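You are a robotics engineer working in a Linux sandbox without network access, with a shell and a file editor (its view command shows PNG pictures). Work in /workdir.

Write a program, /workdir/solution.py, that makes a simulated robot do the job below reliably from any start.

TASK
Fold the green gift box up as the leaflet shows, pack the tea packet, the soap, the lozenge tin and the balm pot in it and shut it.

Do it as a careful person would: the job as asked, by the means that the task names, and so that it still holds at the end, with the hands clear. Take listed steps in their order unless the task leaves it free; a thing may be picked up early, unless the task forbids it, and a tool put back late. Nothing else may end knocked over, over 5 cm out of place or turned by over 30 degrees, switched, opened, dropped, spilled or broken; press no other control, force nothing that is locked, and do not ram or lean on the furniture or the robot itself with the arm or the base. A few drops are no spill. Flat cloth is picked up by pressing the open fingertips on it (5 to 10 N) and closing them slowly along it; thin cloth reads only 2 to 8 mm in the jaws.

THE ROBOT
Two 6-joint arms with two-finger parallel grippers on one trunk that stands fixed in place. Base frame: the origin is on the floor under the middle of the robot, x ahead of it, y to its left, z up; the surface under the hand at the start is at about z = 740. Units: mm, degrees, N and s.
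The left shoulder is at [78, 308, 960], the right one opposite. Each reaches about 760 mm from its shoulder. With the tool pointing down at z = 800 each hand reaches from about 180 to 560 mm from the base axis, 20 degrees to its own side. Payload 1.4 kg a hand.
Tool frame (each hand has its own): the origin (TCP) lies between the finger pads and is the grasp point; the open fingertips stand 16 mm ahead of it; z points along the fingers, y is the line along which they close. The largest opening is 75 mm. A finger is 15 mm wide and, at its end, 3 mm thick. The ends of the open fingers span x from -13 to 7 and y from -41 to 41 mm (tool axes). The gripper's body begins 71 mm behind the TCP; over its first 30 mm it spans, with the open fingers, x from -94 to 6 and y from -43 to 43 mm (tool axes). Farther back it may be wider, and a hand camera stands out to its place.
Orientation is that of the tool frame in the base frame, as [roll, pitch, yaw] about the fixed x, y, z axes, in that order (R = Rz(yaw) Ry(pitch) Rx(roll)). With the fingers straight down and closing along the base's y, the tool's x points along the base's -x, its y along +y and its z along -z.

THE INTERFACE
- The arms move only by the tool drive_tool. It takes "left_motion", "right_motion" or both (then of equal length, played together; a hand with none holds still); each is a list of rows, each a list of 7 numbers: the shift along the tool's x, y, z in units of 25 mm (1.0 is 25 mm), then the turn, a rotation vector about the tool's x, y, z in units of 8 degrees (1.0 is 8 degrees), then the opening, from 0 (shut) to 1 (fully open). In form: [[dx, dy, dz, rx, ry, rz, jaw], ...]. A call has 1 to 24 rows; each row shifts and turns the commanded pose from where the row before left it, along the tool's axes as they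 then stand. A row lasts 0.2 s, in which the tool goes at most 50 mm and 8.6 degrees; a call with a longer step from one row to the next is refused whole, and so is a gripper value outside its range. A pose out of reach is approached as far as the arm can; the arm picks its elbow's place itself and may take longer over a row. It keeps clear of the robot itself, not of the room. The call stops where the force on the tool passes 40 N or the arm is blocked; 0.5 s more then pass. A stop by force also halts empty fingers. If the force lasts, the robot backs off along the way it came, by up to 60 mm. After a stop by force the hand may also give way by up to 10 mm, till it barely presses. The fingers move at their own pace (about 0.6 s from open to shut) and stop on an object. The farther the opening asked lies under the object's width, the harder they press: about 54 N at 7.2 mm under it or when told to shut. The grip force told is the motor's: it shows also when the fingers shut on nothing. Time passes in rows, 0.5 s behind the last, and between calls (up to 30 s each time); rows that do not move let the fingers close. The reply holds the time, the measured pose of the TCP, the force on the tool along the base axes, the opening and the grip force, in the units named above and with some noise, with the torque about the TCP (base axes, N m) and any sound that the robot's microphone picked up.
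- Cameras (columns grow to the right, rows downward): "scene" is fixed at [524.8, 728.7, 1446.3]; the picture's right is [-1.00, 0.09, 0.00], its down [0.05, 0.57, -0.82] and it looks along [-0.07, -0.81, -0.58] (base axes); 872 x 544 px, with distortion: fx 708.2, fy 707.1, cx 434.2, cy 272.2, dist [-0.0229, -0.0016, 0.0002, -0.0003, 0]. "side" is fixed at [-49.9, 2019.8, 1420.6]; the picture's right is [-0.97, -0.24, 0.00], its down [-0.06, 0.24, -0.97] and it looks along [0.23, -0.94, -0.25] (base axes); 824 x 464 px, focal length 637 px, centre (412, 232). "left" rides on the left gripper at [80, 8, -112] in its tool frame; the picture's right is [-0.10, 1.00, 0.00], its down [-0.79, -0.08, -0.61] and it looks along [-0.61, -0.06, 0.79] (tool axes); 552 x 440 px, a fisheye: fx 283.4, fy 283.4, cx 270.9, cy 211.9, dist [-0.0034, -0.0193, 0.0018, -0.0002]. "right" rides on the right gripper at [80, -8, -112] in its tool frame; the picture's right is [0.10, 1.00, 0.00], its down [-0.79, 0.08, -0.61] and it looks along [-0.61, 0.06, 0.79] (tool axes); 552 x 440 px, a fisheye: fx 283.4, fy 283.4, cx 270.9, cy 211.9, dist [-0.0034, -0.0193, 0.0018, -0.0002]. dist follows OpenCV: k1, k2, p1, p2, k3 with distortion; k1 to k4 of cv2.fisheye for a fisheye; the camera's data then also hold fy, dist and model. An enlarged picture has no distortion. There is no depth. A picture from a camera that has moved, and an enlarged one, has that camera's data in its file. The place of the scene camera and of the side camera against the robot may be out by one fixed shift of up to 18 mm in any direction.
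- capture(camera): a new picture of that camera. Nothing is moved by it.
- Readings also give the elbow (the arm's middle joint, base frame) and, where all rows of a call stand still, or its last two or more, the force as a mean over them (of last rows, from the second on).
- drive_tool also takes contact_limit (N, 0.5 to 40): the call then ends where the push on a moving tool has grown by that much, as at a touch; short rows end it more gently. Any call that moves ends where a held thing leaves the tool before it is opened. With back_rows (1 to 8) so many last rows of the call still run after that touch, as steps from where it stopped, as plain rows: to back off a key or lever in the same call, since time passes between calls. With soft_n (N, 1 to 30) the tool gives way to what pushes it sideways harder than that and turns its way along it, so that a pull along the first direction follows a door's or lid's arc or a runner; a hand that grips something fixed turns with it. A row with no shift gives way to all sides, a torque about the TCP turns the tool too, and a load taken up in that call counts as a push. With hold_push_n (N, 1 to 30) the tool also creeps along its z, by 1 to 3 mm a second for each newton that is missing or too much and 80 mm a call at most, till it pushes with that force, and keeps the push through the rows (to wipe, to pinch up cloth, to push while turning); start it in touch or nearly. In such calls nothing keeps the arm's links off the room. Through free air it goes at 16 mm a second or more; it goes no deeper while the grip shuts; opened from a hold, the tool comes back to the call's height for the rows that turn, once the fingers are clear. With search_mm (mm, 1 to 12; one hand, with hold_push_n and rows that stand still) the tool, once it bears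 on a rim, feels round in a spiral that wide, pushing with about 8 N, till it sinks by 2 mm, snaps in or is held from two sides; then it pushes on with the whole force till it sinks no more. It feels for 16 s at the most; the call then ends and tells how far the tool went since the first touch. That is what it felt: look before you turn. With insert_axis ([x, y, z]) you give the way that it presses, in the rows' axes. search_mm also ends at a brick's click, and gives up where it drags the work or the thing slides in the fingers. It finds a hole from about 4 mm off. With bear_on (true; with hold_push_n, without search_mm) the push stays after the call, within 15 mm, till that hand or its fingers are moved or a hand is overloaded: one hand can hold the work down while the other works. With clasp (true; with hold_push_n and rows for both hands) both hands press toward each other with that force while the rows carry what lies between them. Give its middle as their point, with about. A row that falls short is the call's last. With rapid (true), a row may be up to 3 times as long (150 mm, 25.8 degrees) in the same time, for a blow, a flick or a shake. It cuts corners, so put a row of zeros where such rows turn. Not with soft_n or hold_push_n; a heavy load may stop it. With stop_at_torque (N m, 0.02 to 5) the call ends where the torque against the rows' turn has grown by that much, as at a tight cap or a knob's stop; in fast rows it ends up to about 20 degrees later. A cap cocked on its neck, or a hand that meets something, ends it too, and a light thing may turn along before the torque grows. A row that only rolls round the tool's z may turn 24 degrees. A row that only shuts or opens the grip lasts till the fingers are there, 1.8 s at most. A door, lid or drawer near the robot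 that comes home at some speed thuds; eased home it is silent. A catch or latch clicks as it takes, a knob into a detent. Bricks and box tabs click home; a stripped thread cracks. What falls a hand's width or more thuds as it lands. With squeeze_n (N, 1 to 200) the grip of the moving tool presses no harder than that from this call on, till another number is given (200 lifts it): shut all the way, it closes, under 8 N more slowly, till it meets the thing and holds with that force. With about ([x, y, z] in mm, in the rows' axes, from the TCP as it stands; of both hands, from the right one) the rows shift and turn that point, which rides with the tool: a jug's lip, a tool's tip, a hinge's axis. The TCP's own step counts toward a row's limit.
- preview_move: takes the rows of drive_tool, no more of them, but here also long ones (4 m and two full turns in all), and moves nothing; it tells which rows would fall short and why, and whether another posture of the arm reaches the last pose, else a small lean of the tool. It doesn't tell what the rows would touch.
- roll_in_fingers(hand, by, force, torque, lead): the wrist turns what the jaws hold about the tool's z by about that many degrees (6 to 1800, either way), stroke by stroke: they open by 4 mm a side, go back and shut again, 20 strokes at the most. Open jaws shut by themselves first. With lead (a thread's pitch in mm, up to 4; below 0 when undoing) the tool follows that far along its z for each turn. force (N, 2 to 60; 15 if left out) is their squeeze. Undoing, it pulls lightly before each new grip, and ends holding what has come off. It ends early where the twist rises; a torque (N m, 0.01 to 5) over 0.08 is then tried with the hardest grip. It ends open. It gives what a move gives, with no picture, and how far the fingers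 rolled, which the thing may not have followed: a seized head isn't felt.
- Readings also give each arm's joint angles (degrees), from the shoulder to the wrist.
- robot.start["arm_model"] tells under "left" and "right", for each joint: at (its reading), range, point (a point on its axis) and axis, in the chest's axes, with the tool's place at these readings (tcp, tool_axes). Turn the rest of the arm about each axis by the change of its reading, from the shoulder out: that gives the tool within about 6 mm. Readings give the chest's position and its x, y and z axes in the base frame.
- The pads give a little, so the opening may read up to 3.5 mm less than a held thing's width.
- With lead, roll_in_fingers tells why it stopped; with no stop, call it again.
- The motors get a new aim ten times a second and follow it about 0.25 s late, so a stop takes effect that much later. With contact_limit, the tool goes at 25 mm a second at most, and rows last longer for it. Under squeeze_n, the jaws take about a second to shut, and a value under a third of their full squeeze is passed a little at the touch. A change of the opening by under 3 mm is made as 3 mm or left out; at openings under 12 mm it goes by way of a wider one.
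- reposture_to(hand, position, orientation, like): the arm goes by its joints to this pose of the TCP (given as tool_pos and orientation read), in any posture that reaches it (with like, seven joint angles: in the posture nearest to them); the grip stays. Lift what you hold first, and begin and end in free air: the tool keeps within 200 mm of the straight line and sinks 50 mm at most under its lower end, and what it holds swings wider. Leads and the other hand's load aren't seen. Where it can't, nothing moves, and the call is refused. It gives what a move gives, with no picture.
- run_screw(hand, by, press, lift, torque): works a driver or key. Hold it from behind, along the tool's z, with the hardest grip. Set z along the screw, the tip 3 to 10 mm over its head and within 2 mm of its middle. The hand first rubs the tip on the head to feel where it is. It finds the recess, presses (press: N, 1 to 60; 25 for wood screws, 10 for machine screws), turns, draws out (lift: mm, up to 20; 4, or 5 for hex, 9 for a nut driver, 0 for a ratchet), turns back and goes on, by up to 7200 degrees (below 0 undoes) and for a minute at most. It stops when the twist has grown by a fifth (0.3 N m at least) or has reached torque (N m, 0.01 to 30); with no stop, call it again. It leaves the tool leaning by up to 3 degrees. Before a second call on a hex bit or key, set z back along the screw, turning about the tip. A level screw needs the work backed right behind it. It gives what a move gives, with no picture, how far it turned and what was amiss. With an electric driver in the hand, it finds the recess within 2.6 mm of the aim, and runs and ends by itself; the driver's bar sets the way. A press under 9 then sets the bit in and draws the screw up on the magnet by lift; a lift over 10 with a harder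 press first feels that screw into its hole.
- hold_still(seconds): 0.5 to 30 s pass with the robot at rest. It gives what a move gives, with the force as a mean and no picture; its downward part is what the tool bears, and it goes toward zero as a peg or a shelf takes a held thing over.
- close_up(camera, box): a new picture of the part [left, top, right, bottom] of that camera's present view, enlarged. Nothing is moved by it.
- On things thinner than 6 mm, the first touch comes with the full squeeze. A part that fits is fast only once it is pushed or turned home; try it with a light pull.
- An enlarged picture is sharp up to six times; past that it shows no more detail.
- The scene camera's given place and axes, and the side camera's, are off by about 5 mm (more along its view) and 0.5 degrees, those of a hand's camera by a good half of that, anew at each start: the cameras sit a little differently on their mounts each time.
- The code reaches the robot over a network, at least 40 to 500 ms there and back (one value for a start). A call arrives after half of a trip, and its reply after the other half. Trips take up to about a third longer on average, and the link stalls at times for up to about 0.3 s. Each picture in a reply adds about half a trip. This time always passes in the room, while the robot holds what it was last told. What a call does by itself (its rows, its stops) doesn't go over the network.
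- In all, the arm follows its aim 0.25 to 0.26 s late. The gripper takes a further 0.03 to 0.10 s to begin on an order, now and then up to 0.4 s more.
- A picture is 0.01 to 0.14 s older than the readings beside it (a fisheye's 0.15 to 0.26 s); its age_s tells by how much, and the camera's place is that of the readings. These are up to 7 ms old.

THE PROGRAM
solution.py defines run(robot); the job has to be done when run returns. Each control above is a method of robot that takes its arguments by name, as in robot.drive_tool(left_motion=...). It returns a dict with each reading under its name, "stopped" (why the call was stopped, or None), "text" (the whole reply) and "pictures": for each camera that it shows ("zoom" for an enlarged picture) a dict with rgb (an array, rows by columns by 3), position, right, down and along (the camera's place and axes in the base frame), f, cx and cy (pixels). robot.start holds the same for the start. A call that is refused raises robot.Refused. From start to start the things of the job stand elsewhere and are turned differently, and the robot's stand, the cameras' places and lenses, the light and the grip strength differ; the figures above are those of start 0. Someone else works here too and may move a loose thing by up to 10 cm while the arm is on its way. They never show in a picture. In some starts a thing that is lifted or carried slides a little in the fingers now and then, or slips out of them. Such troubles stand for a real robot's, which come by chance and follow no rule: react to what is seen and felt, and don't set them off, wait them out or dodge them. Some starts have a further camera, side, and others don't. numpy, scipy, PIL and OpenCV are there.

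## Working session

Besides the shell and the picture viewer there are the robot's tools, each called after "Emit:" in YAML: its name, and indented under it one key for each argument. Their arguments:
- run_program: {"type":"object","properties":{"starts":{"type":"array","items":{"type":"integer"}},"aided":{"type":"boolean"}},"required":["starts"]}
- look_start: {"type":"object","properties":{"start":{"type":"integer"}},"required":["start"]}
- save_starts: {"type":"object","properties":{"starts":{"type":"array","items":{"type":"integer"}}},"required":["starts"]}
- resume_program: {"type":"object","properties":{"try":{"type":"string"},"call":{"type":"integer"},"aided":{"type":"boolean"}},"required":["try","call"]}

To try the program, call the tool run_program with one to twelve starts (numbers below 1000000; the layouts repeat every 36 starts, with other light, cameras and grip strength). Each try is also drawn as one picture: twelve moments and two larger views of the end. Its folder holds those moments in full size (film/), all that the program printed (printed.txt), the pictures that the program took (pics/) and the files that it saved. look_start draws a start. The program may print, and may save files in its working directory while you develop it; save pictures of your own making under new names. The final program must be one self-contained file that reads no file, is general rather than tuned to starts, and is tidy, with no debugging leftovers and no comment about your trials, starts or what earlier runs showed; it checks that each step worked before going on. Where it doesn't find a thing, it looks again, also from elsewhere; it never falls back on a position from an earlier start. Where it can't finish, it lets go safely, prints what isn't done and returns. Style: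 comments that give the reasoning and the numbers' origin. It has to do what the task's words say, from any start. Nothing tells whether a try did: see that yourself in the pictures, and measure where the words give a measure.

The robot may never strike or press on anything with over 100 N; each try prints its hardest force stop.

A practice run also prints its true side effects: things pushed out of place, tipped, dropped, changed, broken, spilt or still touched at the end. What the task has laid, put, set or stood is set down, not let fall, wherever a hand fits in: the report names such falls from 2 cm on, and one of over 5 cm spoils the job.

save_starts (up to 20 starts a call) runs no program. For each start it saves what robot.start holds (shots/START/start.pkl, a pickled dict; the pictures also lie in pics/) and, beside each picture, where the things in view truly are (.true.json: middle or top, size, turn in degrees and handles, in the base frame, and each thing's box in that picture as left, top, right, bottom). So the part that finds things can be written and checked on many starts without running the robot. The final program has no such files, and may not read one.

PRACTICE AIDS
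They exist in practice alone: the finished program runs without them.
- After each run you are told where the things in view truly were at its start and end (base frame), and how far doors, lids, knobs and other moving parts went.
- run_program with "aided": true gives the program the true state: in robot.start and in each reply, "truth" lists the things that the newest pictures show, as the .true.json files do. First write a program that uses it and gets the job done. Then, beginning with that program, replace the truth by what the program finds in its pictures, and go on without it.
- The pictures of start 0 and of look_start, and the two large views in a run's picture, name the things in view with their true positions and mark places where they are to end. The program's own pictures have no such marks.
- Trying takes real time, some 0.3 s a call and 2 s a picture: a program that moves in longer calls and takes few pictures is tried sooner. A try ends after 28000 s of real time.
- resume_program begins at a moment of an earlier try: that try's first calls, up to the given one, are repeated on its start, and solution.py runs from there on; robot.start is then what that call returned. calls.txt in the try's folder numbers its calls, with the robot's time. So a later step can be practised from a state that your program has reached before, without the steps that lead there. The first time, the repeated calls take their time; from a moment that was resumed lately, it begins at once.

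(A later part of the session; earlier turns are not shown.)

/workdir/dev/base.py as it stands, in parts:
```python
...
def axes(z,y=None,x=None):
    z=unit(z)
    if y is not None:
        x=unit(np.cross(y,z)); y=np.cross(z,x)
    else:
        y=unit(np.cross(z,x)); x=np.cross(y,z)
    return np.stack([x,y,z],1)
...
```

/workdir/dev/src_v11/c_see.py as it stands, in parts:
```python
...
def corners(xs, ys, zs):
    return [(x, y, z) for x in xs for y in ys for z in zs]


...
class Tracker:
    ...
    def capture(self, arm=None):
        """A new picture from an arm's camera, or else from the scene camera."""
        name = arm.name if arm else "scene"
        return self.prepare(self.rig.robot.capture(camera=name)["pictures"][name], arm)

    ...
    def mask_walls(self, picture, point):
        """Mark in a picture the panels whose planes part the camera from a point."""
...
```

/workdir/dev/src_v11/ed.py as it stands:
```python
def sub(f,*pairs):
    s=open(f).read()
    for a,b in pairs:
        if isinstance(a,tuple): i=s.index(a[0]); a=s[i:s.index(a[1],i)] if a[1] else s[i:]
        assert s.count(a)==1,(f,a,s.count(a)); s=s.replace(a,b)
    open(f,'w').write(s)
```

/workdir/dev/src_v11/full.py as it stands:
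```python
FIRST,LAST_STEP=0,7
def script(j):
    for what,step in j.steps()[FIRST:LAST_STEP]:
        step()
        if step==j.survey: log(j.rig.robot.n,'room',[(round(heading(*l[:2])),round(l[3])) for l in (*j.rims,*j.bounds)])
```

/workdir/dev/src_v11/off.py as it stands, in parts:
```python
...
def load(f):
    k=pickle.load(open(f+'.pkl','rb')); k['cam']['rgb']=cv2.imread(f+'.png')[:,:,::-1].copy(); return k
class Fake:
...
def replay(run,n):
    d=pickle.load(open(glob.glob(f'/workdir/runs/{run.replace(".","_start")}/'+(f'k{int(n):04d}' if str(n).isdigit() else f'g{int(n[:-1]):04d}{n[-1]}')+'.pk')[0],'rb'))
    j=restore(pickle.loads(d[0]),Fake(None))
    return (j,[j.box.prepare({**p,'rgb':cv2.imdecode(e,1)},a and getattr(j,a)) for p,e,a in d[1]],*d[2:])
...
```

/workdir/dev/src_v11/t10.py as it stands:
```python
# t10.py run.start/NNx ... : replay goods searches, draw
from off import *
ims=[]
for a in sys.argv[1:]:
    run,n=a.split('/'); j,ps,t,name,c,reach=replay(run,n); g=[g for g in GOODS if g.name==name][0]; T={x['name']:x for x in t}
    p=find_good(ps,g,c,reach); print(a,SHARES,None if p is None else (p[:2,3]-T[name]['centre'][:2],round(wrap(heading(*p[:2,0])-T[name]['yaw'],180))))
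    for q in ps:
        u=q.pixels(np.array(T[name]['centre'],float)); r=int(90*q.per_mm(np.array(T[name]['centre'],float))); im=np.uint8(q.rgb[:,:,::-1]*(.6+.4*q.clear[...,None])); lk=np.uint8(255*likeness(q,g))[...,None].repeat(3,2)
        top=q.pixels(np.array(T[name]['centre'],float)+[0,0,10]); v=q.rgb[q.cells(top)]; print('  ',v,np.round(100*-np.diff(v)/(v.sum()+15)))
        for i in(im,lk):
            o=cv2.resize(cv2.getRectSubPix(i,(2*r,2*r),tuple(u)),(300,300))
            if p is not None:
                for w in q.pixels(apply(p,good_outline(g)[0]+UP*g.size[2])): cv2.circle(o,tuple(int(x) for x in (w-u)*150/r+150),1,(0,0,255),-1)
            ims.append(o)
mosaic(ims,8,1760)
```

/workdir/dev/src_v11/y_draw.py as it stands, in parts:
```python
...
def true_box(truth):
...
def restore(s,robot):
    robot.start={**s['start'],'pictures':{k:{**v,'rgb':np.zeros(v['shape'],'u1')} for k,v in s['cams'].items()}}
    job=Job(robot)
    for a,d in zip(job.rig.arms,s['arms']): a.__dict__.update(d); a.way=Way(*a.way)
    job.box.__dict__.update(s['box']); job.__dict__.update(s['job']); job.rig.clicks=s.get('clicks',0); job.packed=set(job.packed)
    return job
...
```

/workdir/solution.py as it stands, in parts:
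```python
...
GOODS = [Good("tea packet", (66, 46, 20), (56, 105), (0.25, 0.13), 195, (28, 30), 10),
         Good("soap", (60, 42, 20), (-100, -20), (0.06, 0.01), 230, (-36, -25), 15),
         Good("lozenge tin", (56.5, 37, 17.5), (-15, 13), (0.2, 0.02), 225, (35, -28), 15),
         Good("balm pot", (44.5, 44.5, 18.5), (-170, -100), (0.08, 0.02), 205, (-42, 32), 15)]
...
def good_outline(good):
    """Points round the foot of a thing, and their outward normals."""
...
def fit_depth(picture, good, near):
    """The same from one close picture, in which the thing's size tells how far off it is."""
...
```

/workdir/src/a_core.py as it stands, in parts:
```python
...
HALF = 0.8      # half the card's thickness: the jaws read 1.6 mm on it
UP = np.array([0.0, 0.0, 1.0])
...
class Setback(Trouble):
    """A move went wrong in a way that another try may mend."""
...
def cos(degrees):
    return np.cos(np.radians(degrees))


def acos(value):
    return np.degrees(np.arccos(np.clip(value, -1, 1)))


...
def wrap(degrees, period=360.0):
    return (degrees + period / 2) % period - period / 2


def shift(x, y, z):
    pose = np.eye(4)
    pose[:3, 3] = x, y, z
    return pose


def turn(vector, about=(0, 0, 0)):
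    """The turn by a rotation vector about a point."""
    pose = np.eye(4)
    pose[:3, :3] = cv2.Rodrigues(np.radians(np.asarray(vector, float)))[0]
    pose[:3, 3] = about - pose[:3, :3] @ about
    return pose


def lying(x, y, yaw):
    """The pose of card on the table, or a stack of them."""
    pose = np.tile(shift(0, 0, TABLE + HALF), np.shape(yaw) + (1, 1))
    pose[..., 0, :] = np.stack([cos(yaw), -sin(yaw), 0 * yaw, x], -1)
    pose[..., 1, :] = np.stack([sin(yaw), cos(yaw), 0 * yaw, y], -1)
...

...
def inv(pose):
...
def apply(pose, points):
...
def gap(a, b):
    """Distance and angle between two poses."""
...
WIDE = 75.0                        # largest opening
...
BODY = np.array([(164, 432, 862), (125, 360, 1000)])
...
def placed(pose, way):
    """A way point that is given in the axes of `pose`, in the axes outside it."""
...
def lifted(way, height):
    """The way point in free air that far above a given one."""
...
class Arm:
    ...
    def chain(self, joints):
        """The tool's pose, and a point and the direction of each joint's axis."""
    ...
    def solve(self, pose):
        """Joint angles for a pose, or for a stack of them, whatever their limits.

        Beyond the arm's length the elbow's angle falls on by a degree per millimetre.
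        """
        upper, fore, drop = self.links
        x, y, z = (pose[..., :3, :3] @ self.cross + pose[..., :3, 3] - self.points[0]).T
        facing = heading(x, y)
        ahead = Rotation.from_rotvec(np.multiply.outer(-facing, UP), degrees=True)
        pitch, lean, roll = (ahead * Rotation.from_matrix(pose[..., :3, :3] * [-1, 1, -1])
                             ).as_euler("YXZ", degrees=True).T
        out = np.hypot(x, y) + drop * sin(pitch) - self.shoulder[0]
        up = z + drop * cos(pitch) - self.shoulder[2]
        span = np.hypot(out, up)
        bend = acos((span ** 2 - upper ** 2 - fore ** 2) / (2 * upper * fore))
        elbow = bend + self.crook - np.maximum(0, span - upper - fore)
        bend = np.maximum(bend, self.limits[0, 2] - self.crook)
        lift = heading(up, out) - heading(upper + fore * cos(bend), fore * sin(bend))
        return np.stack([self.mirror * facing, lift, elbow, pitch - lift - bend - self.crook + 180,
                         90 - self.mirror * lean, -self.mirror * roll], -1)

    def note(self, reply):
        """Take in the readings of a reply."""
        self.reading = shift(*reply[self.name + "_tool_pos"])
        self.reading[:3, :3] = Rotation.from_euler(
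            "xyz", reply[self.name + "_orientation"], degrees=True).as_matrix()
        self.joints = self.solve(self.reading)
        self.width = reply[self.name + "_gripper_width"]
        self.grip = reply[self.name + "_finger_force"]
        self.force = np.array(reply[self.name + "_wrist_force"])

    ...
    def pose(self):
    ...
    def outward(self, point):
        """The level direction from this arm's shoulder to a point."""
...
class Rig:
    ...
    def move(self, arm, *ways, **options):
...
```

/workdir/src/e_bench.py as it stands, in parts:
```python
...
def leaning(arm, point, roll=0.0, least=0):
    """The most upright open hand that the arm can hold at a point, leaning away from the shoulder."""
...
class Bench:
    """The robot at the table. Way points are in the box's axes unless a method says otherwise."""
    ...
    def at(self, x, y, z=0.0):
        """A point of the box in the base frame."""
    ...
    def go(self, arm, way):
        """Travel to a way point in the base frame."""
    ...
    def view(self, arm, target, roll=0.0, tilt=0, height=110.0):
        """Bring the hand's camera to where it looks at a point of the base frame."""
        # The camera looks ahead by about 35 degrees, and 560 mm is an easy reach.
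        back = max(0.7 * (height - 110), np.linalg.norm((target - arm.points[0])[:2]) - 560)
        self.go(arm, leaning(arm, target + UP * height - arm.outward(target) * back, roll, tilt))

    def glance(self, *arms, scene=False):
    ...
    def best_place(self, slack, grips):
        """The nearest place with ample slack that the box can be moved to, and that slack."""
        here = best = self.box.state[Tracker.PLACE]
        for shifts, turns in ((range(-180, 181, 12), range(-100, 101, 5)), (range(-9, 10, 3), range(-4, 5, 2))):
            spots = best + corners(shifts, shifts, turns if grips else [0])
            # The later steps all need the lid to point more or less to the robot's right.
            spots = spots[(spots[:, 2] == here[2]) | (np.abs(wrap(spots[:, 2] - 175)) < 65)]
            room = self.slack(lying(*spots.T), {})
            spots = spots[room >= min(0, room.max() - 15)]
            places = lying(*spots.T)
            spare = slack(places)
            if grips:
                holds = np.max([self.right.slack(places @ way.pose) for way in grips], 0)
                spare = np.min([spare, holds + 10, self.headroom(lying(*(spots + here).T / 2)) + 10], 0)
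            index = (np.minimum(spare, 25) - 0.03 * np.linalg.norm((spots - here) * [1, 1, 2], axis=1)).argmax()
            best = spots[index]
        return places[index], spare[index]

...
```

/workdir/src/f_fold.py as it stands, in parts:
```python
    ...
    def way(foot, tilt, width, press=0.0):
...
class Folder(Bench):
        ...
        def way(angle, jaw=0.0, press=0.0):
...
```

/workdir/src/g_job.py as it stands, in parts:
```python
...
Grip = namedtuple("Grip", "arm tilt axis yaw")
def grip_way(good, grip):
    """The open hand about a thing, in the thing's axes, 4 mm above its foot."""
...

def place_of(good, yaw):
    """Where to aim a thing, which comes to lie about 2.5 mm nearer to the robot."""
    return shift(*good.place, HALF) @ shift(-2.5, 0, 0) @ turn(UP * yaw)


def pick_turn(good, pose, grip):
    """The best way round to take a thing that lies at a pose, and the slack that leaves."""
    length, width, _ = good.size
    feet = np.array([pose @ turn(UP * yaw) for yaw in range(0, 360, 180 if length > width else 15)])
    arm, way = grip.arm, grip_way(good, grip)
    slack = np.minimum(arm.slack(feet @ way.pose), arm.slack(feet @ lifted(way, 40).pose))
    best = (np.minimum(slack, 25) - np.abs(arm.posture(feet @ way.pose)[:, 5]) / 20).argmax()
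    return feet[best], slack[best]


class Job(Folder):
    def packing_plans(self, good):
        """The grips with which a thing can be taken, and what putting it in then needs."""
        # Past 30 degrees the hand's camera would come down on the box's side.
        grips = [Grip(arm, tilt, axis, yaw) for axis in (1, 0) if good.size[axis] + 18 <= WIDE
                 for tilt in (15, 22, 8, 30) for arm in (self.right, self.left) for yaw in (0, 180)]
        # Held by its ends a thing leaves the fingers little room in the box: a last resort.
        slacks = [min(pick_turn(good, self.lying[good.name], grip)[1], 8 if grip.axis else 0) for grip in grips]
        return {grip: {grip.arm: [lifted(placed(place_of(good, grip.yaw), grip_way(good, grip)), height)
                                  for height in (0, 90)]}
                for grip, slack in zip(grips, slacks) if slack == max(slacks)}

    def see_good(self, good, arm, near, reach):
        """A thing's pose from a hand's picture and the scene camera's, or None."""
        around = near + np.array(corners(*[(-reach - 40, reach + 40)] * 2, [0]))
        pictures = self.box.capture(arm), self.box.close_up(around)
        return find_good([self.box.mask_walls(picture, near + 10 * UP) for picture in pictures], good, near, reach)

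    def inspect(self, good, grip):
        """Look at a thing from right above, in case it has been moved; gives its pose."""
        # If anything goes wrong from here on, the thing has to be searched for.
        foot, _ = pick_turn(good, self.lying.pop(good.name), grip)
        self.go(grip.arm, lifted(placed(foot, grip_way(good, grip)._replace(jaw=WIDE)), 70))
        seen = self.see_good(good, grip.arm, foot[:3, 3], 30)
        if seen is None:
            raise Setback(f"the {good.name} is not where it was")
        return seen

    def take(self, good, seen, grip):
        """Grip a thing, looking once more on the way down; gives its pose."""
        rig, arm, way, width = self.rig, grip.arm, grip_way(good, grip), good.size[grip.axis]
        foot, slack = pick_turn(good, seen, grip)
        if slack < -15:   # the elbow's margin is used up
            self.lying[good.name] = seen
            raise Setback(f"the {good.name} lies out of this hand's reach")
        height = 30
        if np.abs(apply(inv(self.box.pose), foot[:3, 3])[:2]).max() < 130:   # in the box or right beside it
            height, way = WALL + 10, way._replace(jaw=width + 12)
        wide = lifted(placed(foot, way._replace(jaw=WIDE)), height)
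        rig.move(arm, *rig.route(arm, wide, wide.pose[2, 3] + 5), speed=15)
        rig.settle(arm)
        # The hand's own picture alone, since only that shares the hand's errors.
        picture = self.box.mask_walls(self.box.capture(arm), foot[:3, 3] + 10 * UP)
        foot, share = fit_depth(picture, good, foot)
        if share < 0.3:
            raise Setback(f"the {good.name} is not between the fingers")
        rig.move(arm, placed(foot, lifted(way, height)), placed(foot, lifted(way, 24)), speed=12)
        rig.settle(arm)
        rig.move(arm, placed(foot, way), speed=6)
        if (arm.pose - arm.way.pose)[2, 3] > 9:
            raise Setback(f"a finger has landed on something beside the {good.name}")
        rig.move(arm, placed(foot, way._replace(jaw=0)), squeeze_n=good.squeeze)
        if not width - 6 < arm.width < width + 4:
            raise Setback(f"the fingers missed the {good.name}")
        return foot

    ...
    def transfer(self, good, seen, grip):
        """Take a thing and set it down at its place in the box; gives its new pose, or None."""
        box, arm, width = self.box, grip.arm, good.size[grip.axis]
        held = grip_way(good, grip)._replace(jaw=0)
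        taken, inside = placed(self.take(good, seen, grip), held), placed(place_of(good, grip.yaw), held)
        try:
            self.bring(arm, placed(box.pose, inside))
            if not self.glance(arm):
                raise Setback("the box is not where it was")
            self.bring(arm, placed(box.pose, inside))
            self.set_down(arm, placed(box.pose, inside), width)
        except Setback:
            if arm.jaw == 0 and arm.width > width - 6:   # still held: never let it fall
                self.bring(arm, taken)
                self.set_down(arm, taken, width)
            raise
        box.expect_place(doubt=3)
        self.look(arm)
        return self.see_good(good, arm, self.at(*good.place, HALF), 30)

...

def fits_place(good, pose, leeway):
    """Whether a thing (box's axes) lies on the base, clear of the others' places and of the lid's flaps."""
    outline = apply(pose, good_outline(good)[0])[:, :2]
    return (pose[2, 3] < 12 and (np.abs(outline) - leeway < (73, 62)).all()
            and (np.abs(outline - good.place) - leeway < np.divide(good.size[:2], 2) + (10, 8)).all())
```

```bash
cd /workdir/src; python3 - <<'E'
from ed import sub
sub('e_bench.py',
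('''        for shifts, turns in ((range(-180, 181, 12), range(-100, 101, 5)), (range(-9, 10, 3), range(-4, 5, 2))):
            spots = best + corners(shifts, shifts, turns if grips else [0])
''','''        for xs, ys, turns in ((range(-180, 181, 12), range(-300, 301, 20), range(-100, 101, 5)),
                              (range(-9, 10, 3), range(-15, 16, 3), range(-4, 5, 2))):
            spots = best + corners(xs, ys, turns if grips else [0])
'''))
E
python3 t21.py 085.56 085.92 085.68 085.104 | cut -c1-1100; python3 - <<'E'
from off import *
g=GOODS[2]
for r,n in(('085_start104',673),('085_start68',672)):
    j=restore(pickle.load(open(f'/workdir/runs/{r}/ck_{n}.pk','rb')),Fake(None)); p=j.lying[g.name]; print(p[:3,3],j.left.offsets)
    for d in (0,10): print([(ax,t,round(pick_turn(g,shift(d,0,0)@p,Grip(j.left,t,ax,0))[1])) for ax in(1,0) for t in(15,22,30,38)])
E
python3 t10.py 085.104/676l 085.104/704l 085.68/675l | cut -c1-300
```

```text
085.56 [(0, -111), (90, 803), (177, 471), (-90, 36)] rs:29>(302,-515,171) ear:25>(278,-490,154) inn:17>(323,-455,167) roll:5>(329,-180,159)>(338,-165,157) lw:20>(332,-337,165) rw:-2>(365,-269,178) f:10>(356,-258,178) t:23>(335,-75,172)l8.1 s:25l15.1 l:25l8.1 b:25r15.1 shut:16>(323,-115,187) 5s
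085.92 [(0, -112), (90, 802), (177, 470), (-90, 35)] rs:29>(302,-514,171) ear:25>(275,-491,153) inn:17>(323,-482,168) roll:4>(338,-187,168)>(332,-162,156) lw:19>(329,-328,166) rw:-2>(362,-254,179) f:9>(359,-248,177) t:24>(338,-65,179)l8.1 s:24l15.1 l:24l8.1 b:24r15.1 5s
085.68 [(-49, -124), (41, 459), (122, 519), (-139, 363)] f:25>(341,-173,110) ear:22>(338,-153,137) ear:18>(308,-33,212) ear:16>(335,-16,214) inn:25>(326,-144,138) fro:25>(359,-121,133) roll:13>(365,-93,153) tab:25>(314,-158,137) lw:22>(326,-18,212) tip:15>(359,-18,220) t:16l15.1 s:16l22.1 l:16l30.0 b:16r30.1 shut:2>(335,-12,177) 3s
085.104 [(-51, -111), (39, 451), (123, 524), (-141, 371)] f:25>(339,-176,110) ear:22>(336,-159,137) ear:19>(309,-31,213) ear:17>(333,-14,211) inn:19>(315,-139,138) fro:23>(354,-110,137) roll:14>(363,-96,152) tab:25>(312,-150,141) lw:24>(315,-19,210) tip:15>(357,-16,218) t:15l15.1 s:15l22.1 l:15l30.0 b:15l22.1 shut:4>(330,-10,178) 3s
[617.9  69.  748. ] [-0.4 -0.6  0.9 -3.2 -0.8 -0.1]
[(1, 15, -92), (1, 22, -78), (1, 30, -63), (1, 38, -50), (0, 15, -81), (0, 22, -53), (0, 30, -12), (0, 38, 18)]
[(1, 15, -101), (1, 22, -87), (1, 30, -72), (1, 38, -58), (0, 15, -90), (0, 22, -62), (0, 30, -30), (0, 38, 12)]
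[616.6  71.5 741. ] [-0.3 -0.9  1.4 -3.3 -0.2 -0.1]
[(1, 15, -90), (1, 22, -76), (1, 30, -62), (1, 38, -49), (0, 15, -78), (0, 22, -50), (0, 30, -6), (0, 38, 20)]
[(1, 15, -99), (1, 22, -85), (1, 30, -71), (1, 38, -57), (0, 15, -87), (0, 22, -59), (0, 30, -27), (0, 38, 14)]
085.104/676l [0.35, 0.36, 0.62] (array([15.5, 15.1]), 0)
   [237.  74.  71.] [41.  1.]
   [84. 75. 71.] [4. 2.]
085.104/704l [0.34, 0.32, 0.44] (array([15.5, -4.4]), -89)
   [196.  59.  51.] [43.  2.]
   [82. 76. 71.] [2. 2.]
085.68/675l [0.25, 0.27, 0.47] (array([49.7,  8. ]), -89)
   [87. 21. 16.] [47.  4.]
   [217. 141. 135.] [15.  1.]
```

View /tmp/a.png

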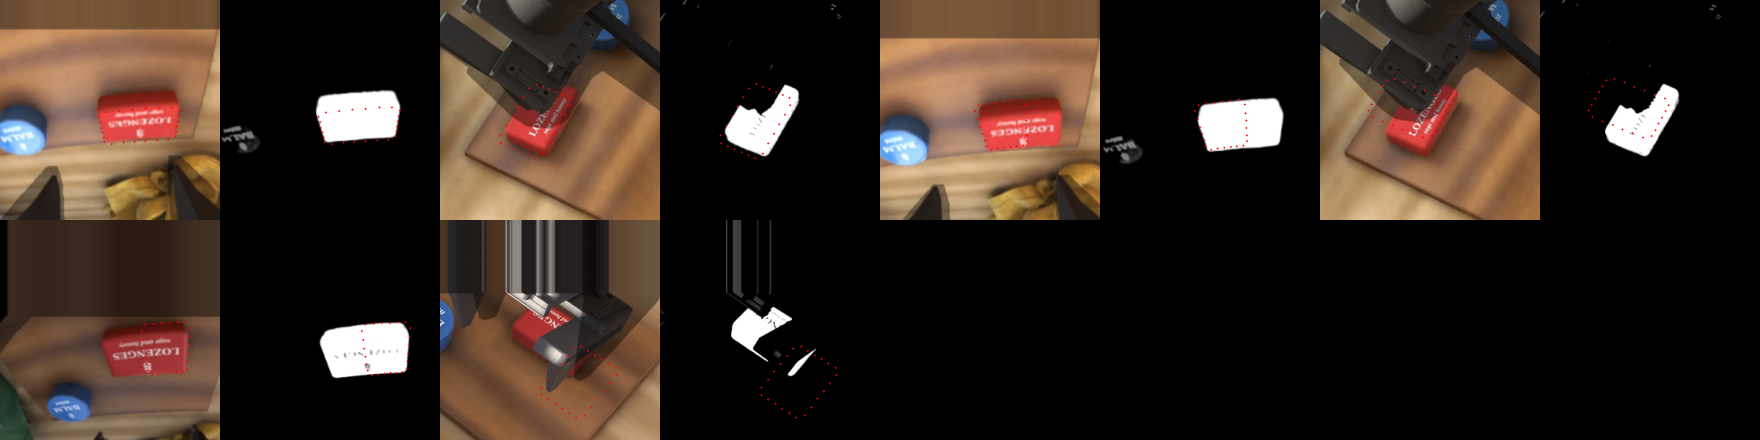

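```bash
cd /workdir/src; sed -n '/^def fit_good/,/^def find_border/p' d_goods.py; grep -E "^(67[2-9]|6[89][0-9]|7[0-4][0-9]) " ../runs/085_start68/log.txt | grep -E "tin" | cut -c1-130; python3 - <<'E'
from off import *
for f in sorted(glob.glob('/workdir/runs/085_start68/[kg]0[67]*.pk'),key=lambda f:os.path.basename(f)[1:]):
    n=int(os.path.basename(f)[1:5])
    if 672<n<745:
        t=pickle.load(open(f,'rb'))[2]; T={x['name']:x for x in t}; b=true_box(t)
        if 'lozenge tin' in T and b is not None: x=T['lozenge tin']; print(n,apply(inv(lying(*b)),x['centre']),round(wrap(x['yaw']-b[2],180)),x['tilt'],end='; ')
E
```

```text
def fit_good(pictures, likes, good, near, most=90):
    """The pose of a thing's foot within 18 mm and `most` degrees of a guess, and how much of its outline shows."""
    flat_points, flat_normals = good_outline(good)
    steps = np.linspace(-1, 1, 13)
    slides = np.array(corners(steps, steps, [0.0]))
    for reach, swing in ((18, most), (6, most / 4), (2, most / 16)):
        scores = np.zeros((len(steps), len(slides)))
        seen = np.full_like(scores, 8)   # a few points in view prove little
        for row, step in enumerate(steps):
            pose = near @ turn(UP * step * swing)
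            points, normals = apply(pose, flat_points), flat_normals @ pose[:3, :3].T
            for picture, like in zip(pictures, likes):
                # The outline is the foot on the near side and the top on the far one.
                far = ((picture.pose[:3, 3] - points) * normals).sum(1) < 0
                rim = points + np.outer(far, pose[:3, 2]) * good.size[2] + reach * (slides @ near[:3, :3].T)[:, None]
                for offset in np.array([1, 2, 4]) * max(1, reach / 12, 0.8 / picture.per_mm(near[:3, 3])):
                    inner, outer = (picture.pixels(rim + s * offset * normals) for s in (-1, 1))
                    clear = picture.clear[picture.cells(outer)]
                    scores[row] += ((picture.sample(like, inner) - picture.sample(like, outer)) * clear).sum(1)
                    seen[row] += clear.sum(1)
        # Outline that is in view but has no edge counts for less than outline that is hidden.
        best = np.unravel_index((scores - 0.2 * seen).argmax(), scores.shape)
        near = near @ shift(*reach * slides[best[1]]) @ turn(UP * steps[best[0]] * swing)
    return near, scores[best] / seen[best]


def fit_depth(picture, good, near):
    """The same from one close picture, in which the thing's size tells how far off it is."""
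    likes, most = [likeness(picture, good)], 24 * (good.size[0] > good.size[1])
    near, _ = fit_good([picture], likes, good, near, most)
    sight = near[:3, 3] + 10 * UP - picture.pose[:3, 3]
    rises = np.linspace(-12.5, 12.5, 11)   # the hand's height may be out by about that
    poses, shares = zip(*(fit_good([picture], likes, good, shift(*sight / sight[2] * rise) @ near, most / 4)
                          for rise in rises))
    scores = shares - (rises / 45) ** 2
    pose = poses[scores.argmax()]
    pose[:3, 3] = np.average(poses, 0, np.maximum(0, scores - scores.max() + 0.06))[:3, 3]
    return pose, scores.max()


def find_good(pictures, good, centre, reach, likely=None):
    """The pose of a thing that lies within reach of `centre`, or None.

    In doubt it lies at the height of `centre`, and near the point `likely`.
    """
    def merit(fit):
        place = fit[0][:3, 3]
        return (fit[1] - min(0.2, abs(place[2] - centre[2]) / 35)
                - (0 if likely is None else np.linalg.norm(place - likely) / 800))

    cell = 4.0
    span = np.arange(-reach - 60, reach + 60, cell)
    grid = np.stack(np.meshgrid(span, span, [0.0]), -1)[:, :, 0] + centre
    likes = [likeness(picture, good) for picture in pictures]
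    plan, seen = 0, 0.01
    for picture, like in zip(pictures, likes):
        at = picture.pixels(grid + UP * good.size[2] / 2)
        plan += picture.sample(like * picture.clear, at)
        seen += picture.sample(np.float32(picture.clear), at)
    # A patch of the thing's size stands out; a large cloth of its colour does not.
    patch = cv2.blur(plan / seen, (9, 9)) - 1.3 * cv2.blur(plan / seen, (31, 31))
    patch[np.linalg.norm(grid - centre, axis=2) > reach] = -1
    fits = []
    while len(fits) < 9 and patch.max() > 0.1:
        spot = grid[np.unravel_index(patch.argmax(), patch.shape)]
        patch[np.linalg.norm(grid - spot, axis=2) < 45] = -1
        fits += [fit_good(pictures, likes, good, shift(*spot[:2], level)) for level in LEVELS]
    pose, _ = max((fit for fit in fits if fit[1] > 0.25), key=merit, default=(None, 0))
    return pose


def find_border(pictures, mix, points, angles, gaps):
675  look lozenge tin 30 [0.25, 0.27, 0.48] [29.5  4.9] -1 ERR
697  look lozenge tin 30 [0.46, 0.49, 0.26] [7.8 3.2] -1
672 pack lozenge tin | 355 -25 222 
701  look lozenge tin 30 [0.4, 0.7, 0.39] [4.7 1.1] 0
697 pack lozenge tin !! a finger has landed on something beside the l
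716  look lozenge tin 380 [0.42, 0.52, 0.26] [1.6 9. ] 0
720  look lozenge tin 30 [0.44, 0.56, 0.4] [9.7 4. ] -1
712 pack lozenge tin !! a finger has landed on something beside the l
739  look lozenge tin 380 [0.44, 0.54, 0.26] [3.9 8.9] 0
743  look lozenge tin 30 [0.44, 0.56, 0.35] [9.8 4.4] -1
735 pack lozenge tin | 364 -28 223 
675 [-241.5   39.9   16.2] -1 0; 684 [ 36.6 -26.3  97.2] -1 1; 695 [ 31.7 -13.8  10.2] 0 0; 697 [ 31.7 -13.8  10.2] 0 0; 701 [ 31.7 -13.8  10.2] 0 0; 712 [ 33.4 -16.8  10.2] 0 0; 716 [ 33.3 -16.6  10.2] 0 0; 720 [ 33.4 -16.7  10.2] 0 0; 735 [ 33.5 -19.5  10.2] -1 0; 739 [ 33.5 -19.9  10.2] -1 0; 743 [ 33.5 -19.5  10.2] -1 0; 
```

```bash
cd /workdir/src; python3 - <<'E'
from ed import sub
sub('g_job.py',
(('''        # Past 30 degrees the hand's camera''','''    def see_good'''),'''        grips = [Grip(arm, tilt, axis, yaw) for axis in (1, 0) if good.size[axis] + 18 <= WIDE
                 for tilt in (15, 22, 8, 30, 37) for arm in (self.right, self.left) for yaw in (0, 180)]
        # Held by its ends a thing leaves the fingers little room in the box, and taken
        # at the largest tilt it goes in askew: these are only for the sake of reach.
        slacks = [min(pick_turn(good, self.lying[good.name], grip)[1], (8 if grip.axis else 0) - 6 * (grip.tilt > 30))
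                  for grip in grips]
        return {grip: {grip.arm: [lifted(packing_way(good, grip), height) for height in (0, 90)]}
                for grip, slack in zip(grips, slacks) if slack == max(slacks)}

'''),
(('''def place_of(good, yaw)''','''def pick_turn'''),'''def packing_way(good, grip):
    """The hand about a thing at its place, in the box's axes."""
    # Things come to lie about 2.5 mm nearer to the robot than aimed, and
    # past a tilt of 30 degrees the fingers would come down on a wall.
    place = shift(*good.place, HALF) @ shift(-2.5, 0, 0) @ turn(UP * grip.yaw)
    return placed(place, grip_way(good, grip._replace(tilt=min(30, grip.tilt))))


'''),
(('''    def inspect(self''','''    def take('''),'''    def gauge(self, good, arm, foot, least):
        """A thing's pose from the hand's own picture alone, since only that shares the hand's errors."""
        picture = self.box.mask_walls(self.box.capture(arm), foot[:3, 3] + 10 * UP)
        foot, share = fit_depth(picture, good, foot)
        if share < least:
            raise Setback(f"the {good.name} is not where it was")
        return foot

    def inspect(self, good, grip):
        """Look at a thing from right above, in case it has been moved; gives its pose."""
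        # If anything goes wrong from here on, the thing has to be searched for.
        foot, _ = pick_turn(good, self.lying.pop(good.name), grip)
        self.go(grip.arm, lifted(placed(foot, grip_way(good, grip)._replace(jaw=WIDE)), 70))
        seen = self.see_good(good, grip.arm, foot[:3, 3], 30)
        # A stretched arm sags, and to a thing that looks too large the outline also fits crosswise.
        if seen is None or (good.size[0] > good.size[1] and abs(seen[:, 0] @ foot[:, 0]) < cos(45)):
            return self.gauge(good, grip.arm, foot, 0.5)
        return seen

'''),
(('''        # The hand's own picture alone, since only that shares the hand's errors.
        picture''','''        rig.move(arm, placed(foot, lifted(way, height))'''),'''        foot = self.gauge(good, arm, foot, 0.3)
'''),
('''        held = grip_way(good, grip)._replace(jaw=0)
        taken, inside = placed(self.take(good, seen, grip), held), placed(place_of(good, grip.yaw), held)
''','''        taken = placed(self.take(good, seen, grip), grip_way(good, grip)._replace(jaw=0))
        inside = packing_way(good, grip)._replace(jaw=0)
'''),
(('''def fits_place''',None),'''def fits_place(good, pose, leeway):
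    """Whether a thing (box's axes) lies on the base, clear of the lid's flaps and of the things still to come."""
    outline = apply(pose, good_outline(good)[0])[:, :2]
    # Each of those needs 3 mm all round, and 8 mm for the fingers before and behind its middle.
    zones = [(later.place, half) for later in GOODS[GOODS.index(good) + 1:]
             for half in (np.divide(later.size[:2], 2) + 3, (22, later.size[1] / 2 + 8))]
    return (pose[2, 3] < 12 and (np.abs(outline) - leeway < (73, 62)).all()
            and all((np.abs(outline - place) + leeway > half).any(1).all() for place, half in zones))


'''))
E
grep -n "place_of" [a-z]_*.py t*.py | cut -c1-80; python3 t21.py 085.104 081.86 081.96 081.88 081.89 081.93| cut -c1-900 | sed 's/.* t:/t:/'; python3 - <<'E'
from off import *
g=GOODS[2]
for r,n,ck in(('085.104','704l',673),('085.104','732l',673),('085.68','675l',672)):
    j,ps,t,*_=replay(r,n); p=restore(pickle.load(open(f'/workdir/runs/{r.replace(".","_start")}/ck_{ck}.pk','rb')),Fake(None)).lying[g.name]
    q,s=fit_depth(ps[0],g,p); print(p[:3,3],q[:3,3],s)
print([fits_place(g,shift(*g.place,1),0) for g in GOODS])
E
./mk full.py
```

```text
t:15l15.1 s:15l22.1 l:15l37.0 b:15l22.1 shut:4>(330,-10,178) 3s
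t:29>(403,-133,185)r15.1 s:29r30.1 l:25l30.1 b:29r22.1 7s
t:18>(402,-117,182)r15.1 s:18l30.1 l:18l15.1 b:18r30.1 5s
t:27>(412,-94,182)r22.1 s:25l30.1 l:25l15.1 b:27r30.1 5s
t:40>(424,-153,174)r15.1 s:40r30.1 l:25l30.1 b:40r22.1 shut:25>(397,-150,181) 7s
t:26>(395,-112,179)r15.1 s:25l30.1 l:25l15.1 b:26r30.1 5s
[617.9  69.  748. ] [636.9  79.  760.5] 0.5974475341078676
[617.9  69.  748. ] [661.   63.6 748.5] 0.43449766635894777
[616.6  71.5 741. ] [601.3 101.  742.5] 0.44487471992586863
[True, True, True, True]
```

```bash
cd /workdir/src; python3 - <<'E'
from off import *
for r,n in(('085.104','676l'),('085.104','704l'),('085.104','732l'),('085.68','675l'),('085.68','653s'),('085.104','653s')):
    j,ps,t,*_=replay(r,n); a=j.left; q=a.joints.copy(); q[2]=max(q[2],24); print(a.joints,np.array(gap(a.chain(a.joints)[0],a.reading)),np.array(gap(a.chain(q)[0],a.reading)))
E
```

```text
[ 20.3  73.6  23.7  60.3  76.5 -26.4] [2.1 0.3] [0.2 0. ]
[ 20.   73.3  22.   60.6  75.6 -27.6] [12.6  2. ] [0.8 0. ]
[ 20.2  73.4  20.6  59.7  77.4 -24.5] [21.2  3.4] [1.2 0. ]
[ 20.   75.2  19.9  59.1  75.6 -25.8] [25.5  4.1] [1.3 0. ]
[ 20.9  62.5  42.6  66.3 109.7  61. ] [0.1 0. ] [0.1 0. ]
[ 24.9  57.5  50.7  59.9 117.8  63.3] [0.1 0. ] [0.1 0. ]
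```

```bash
cd /workdir/src; python3 - <<'E'
from ed import sub
sub('a_core.py',('''        self.joints = self.solve(self.reading)
''','''        self.joints = self.solve(self.reading)
        self.joints[2] = max(self.joints[2], self.limits[0, 2])
'''),
('''        Beyond the arm's length the elbow's angle falls on by a degree per millimetre.
''','''        Past its limit the elbow's angle only tells what is missing: the other joints are those for the limit.
'''))
sub('g_job.py',
(('''    def gauge(self''','''    def inspect('''),''),
(('''        # A stretched arm sags''','''        return seen
'''),'''        if seen is None:
            raise Setback(f"the {good.name} is not where it was")
'''),
('''        foot = self.gauge(good, arm, foot, 0.3)
''','''        # The hand's own picture alone, since only that shares the hand's errors.
        picture = self.box.mask_walls(self.box.capture(arm), foot[:3, 3] + 10 * UP)
        foot, share = fit_depth(picture, good, foot)
        if share < 0.3:
            raise Setback(f"the {good.name} is not between the fingers")
'''))
E
grep -n "solve(\|posture(" [a-h]_*.py | cut -c1-150; python3 - <<'E'
from off import *
for i in('085_start56','085_start68'):
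    j=restore(pickle.load(open(min(glob.glob(f'/workdir/runs/{i}/ck_*.pk'),key=lambda f:int(f.split('_')[-1][:-3])),'rb')),Fake(None)); a=j.right
    Bench.go=lambda s,arm,w: print(w.pose[:3,3],round(acos(-w.pose[2,2])),round(arm.slack(w.pose)),end=' | ')
    for x,y,r,t in ((0,120,0,0),(60,0,75,0),(60,180,-75,25)): j.view(a,j.at(x,y),r,t)
    print()
E
```

```text
a_core.py:205:    def solve(self, pose):
a_core.py:231:        self.joints = self.solve(self.reading)
a_core.py:255:    def posture(self, pose):
a_core.py:257:        return self.solve(inv(self.footing) @ pose) - self.offsets
a_core.py:261:        pose, points, axes = self.chain(self.solve(way.pose))
a_core.py:273:        joints, strain = self.posture(poses), self.strain(load) if load else 0.0
a_core.py:296:        joints = self.posture(way.pose)
a_core.py:297:        self.drag = np.clip(self.drag + joints - self.posture(self.way.pose), -self.FRICTION, self.FRICTION)
a_core.py:393:        here, there = np.clip(arm.solve(np.array(ends)), *arm.limits)
c_see.py:245:            joints = arm.solve(picture.given @ inv(given))
c_see.py:401:            self.state += np.linalg.solve(
g_job.py:31:    best = (np.minimum(slack, 25) - np.abs(arm.posture(feet @ way.pose)[:, 5]) / 20).argmax()
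[ 285.3 -332.5  866.8] 0 39 | [ 217.6 -211.2  866.8] 0 15 | [ 217.7 -393.5  865.6] 25 5 | 
[ 207.2 -202.   866.8] 0 -11 | [ 295.3 -103.1  866.8] 0 50 | [ 127.5 -174.8  865.6] 25 -26 | 
```

```bash
cd /workdir/src; sed -n 236,256p c_see.py; python3 - <<'E'
from ed import sub
sub('a_core.py',('''        self.joints = self.solve(self.reading)
        self.joints[2] = max(self.joints[2], self.limits[0, 2])
''','''        self.joints = self.joints_at(self.reading)
'''),
('''    def note(self, reply):
        """Take in''','''    def joints_at(self, pose):
        """Joint angles for a pose that the tool is read to have, which may be a little beyond the model's reach."""
        joints = self.solve(pose)
        joints[2] = max(joints[2], self.limits[0, 2])
        return joints

    def note(self, reply):
        """Take in'''),
("self.chain(self.solve(way.pose))","self.chain(self.joints_at(way.pose))"))
sub('c_see.py',("arm.solve(picture.given","arm.joints_at(picture.given"))
sub('e_bench.py',('''        self.go(arm, leaning(arm, target + UP * height - arm.outward(target) * back, roll, tilt))
''','''        point = target + UP * height - arm.outward(target) * back
        point[0] = max(point[0], BODY[0, 0] + 90)   # the fingers are that broad
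        self.go(arm, leaning(arm, point, roll, tilt))
'''))
E
./mk full.py
```

```text
            errors = self.state[self.ARMS[arm.name]:]
            arm.offsets, arm.footing = errors[:6] + errors[6:12], nudge(errors[12:18], WORK)
        for picture in pictures:
            arm = picture.arm
            if arm is None:
                picture.pose = nudge(self.state[self.SCENE], picture.given[:3, 3]) @ picture.given
                picture.part, picture.twists = self.SCENE, nudge_twists(picture.pose[:3, 3])
                continue
            given = self.given_mounts[arm.name]
            joints = arm.solve(picture.given @ inv(given))
            tool, points, axes = arm.chain(joints + arm.offsets)
            picture.pose = arm.footing @ tool @ self.mounts.get(arm.name, given)
            picture.part = slice(self.ARMS[arm.name], self.ARMS[arm.name] + 18)
            picture.twists = np.vstack([twists(points, axes)] * 2 + [nudge_twists(WORK)])

    def prepare(self, data, arm=None):
        picture = Picture(data, arm)
        if arm and arm.name not in self.mounts and arm.width > WIDE - 0.6:
            mount = find_mount(picture, self.given_mounts[arm.name])
            if mount is not None:
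                self.mounts[arm.name] = mount
```

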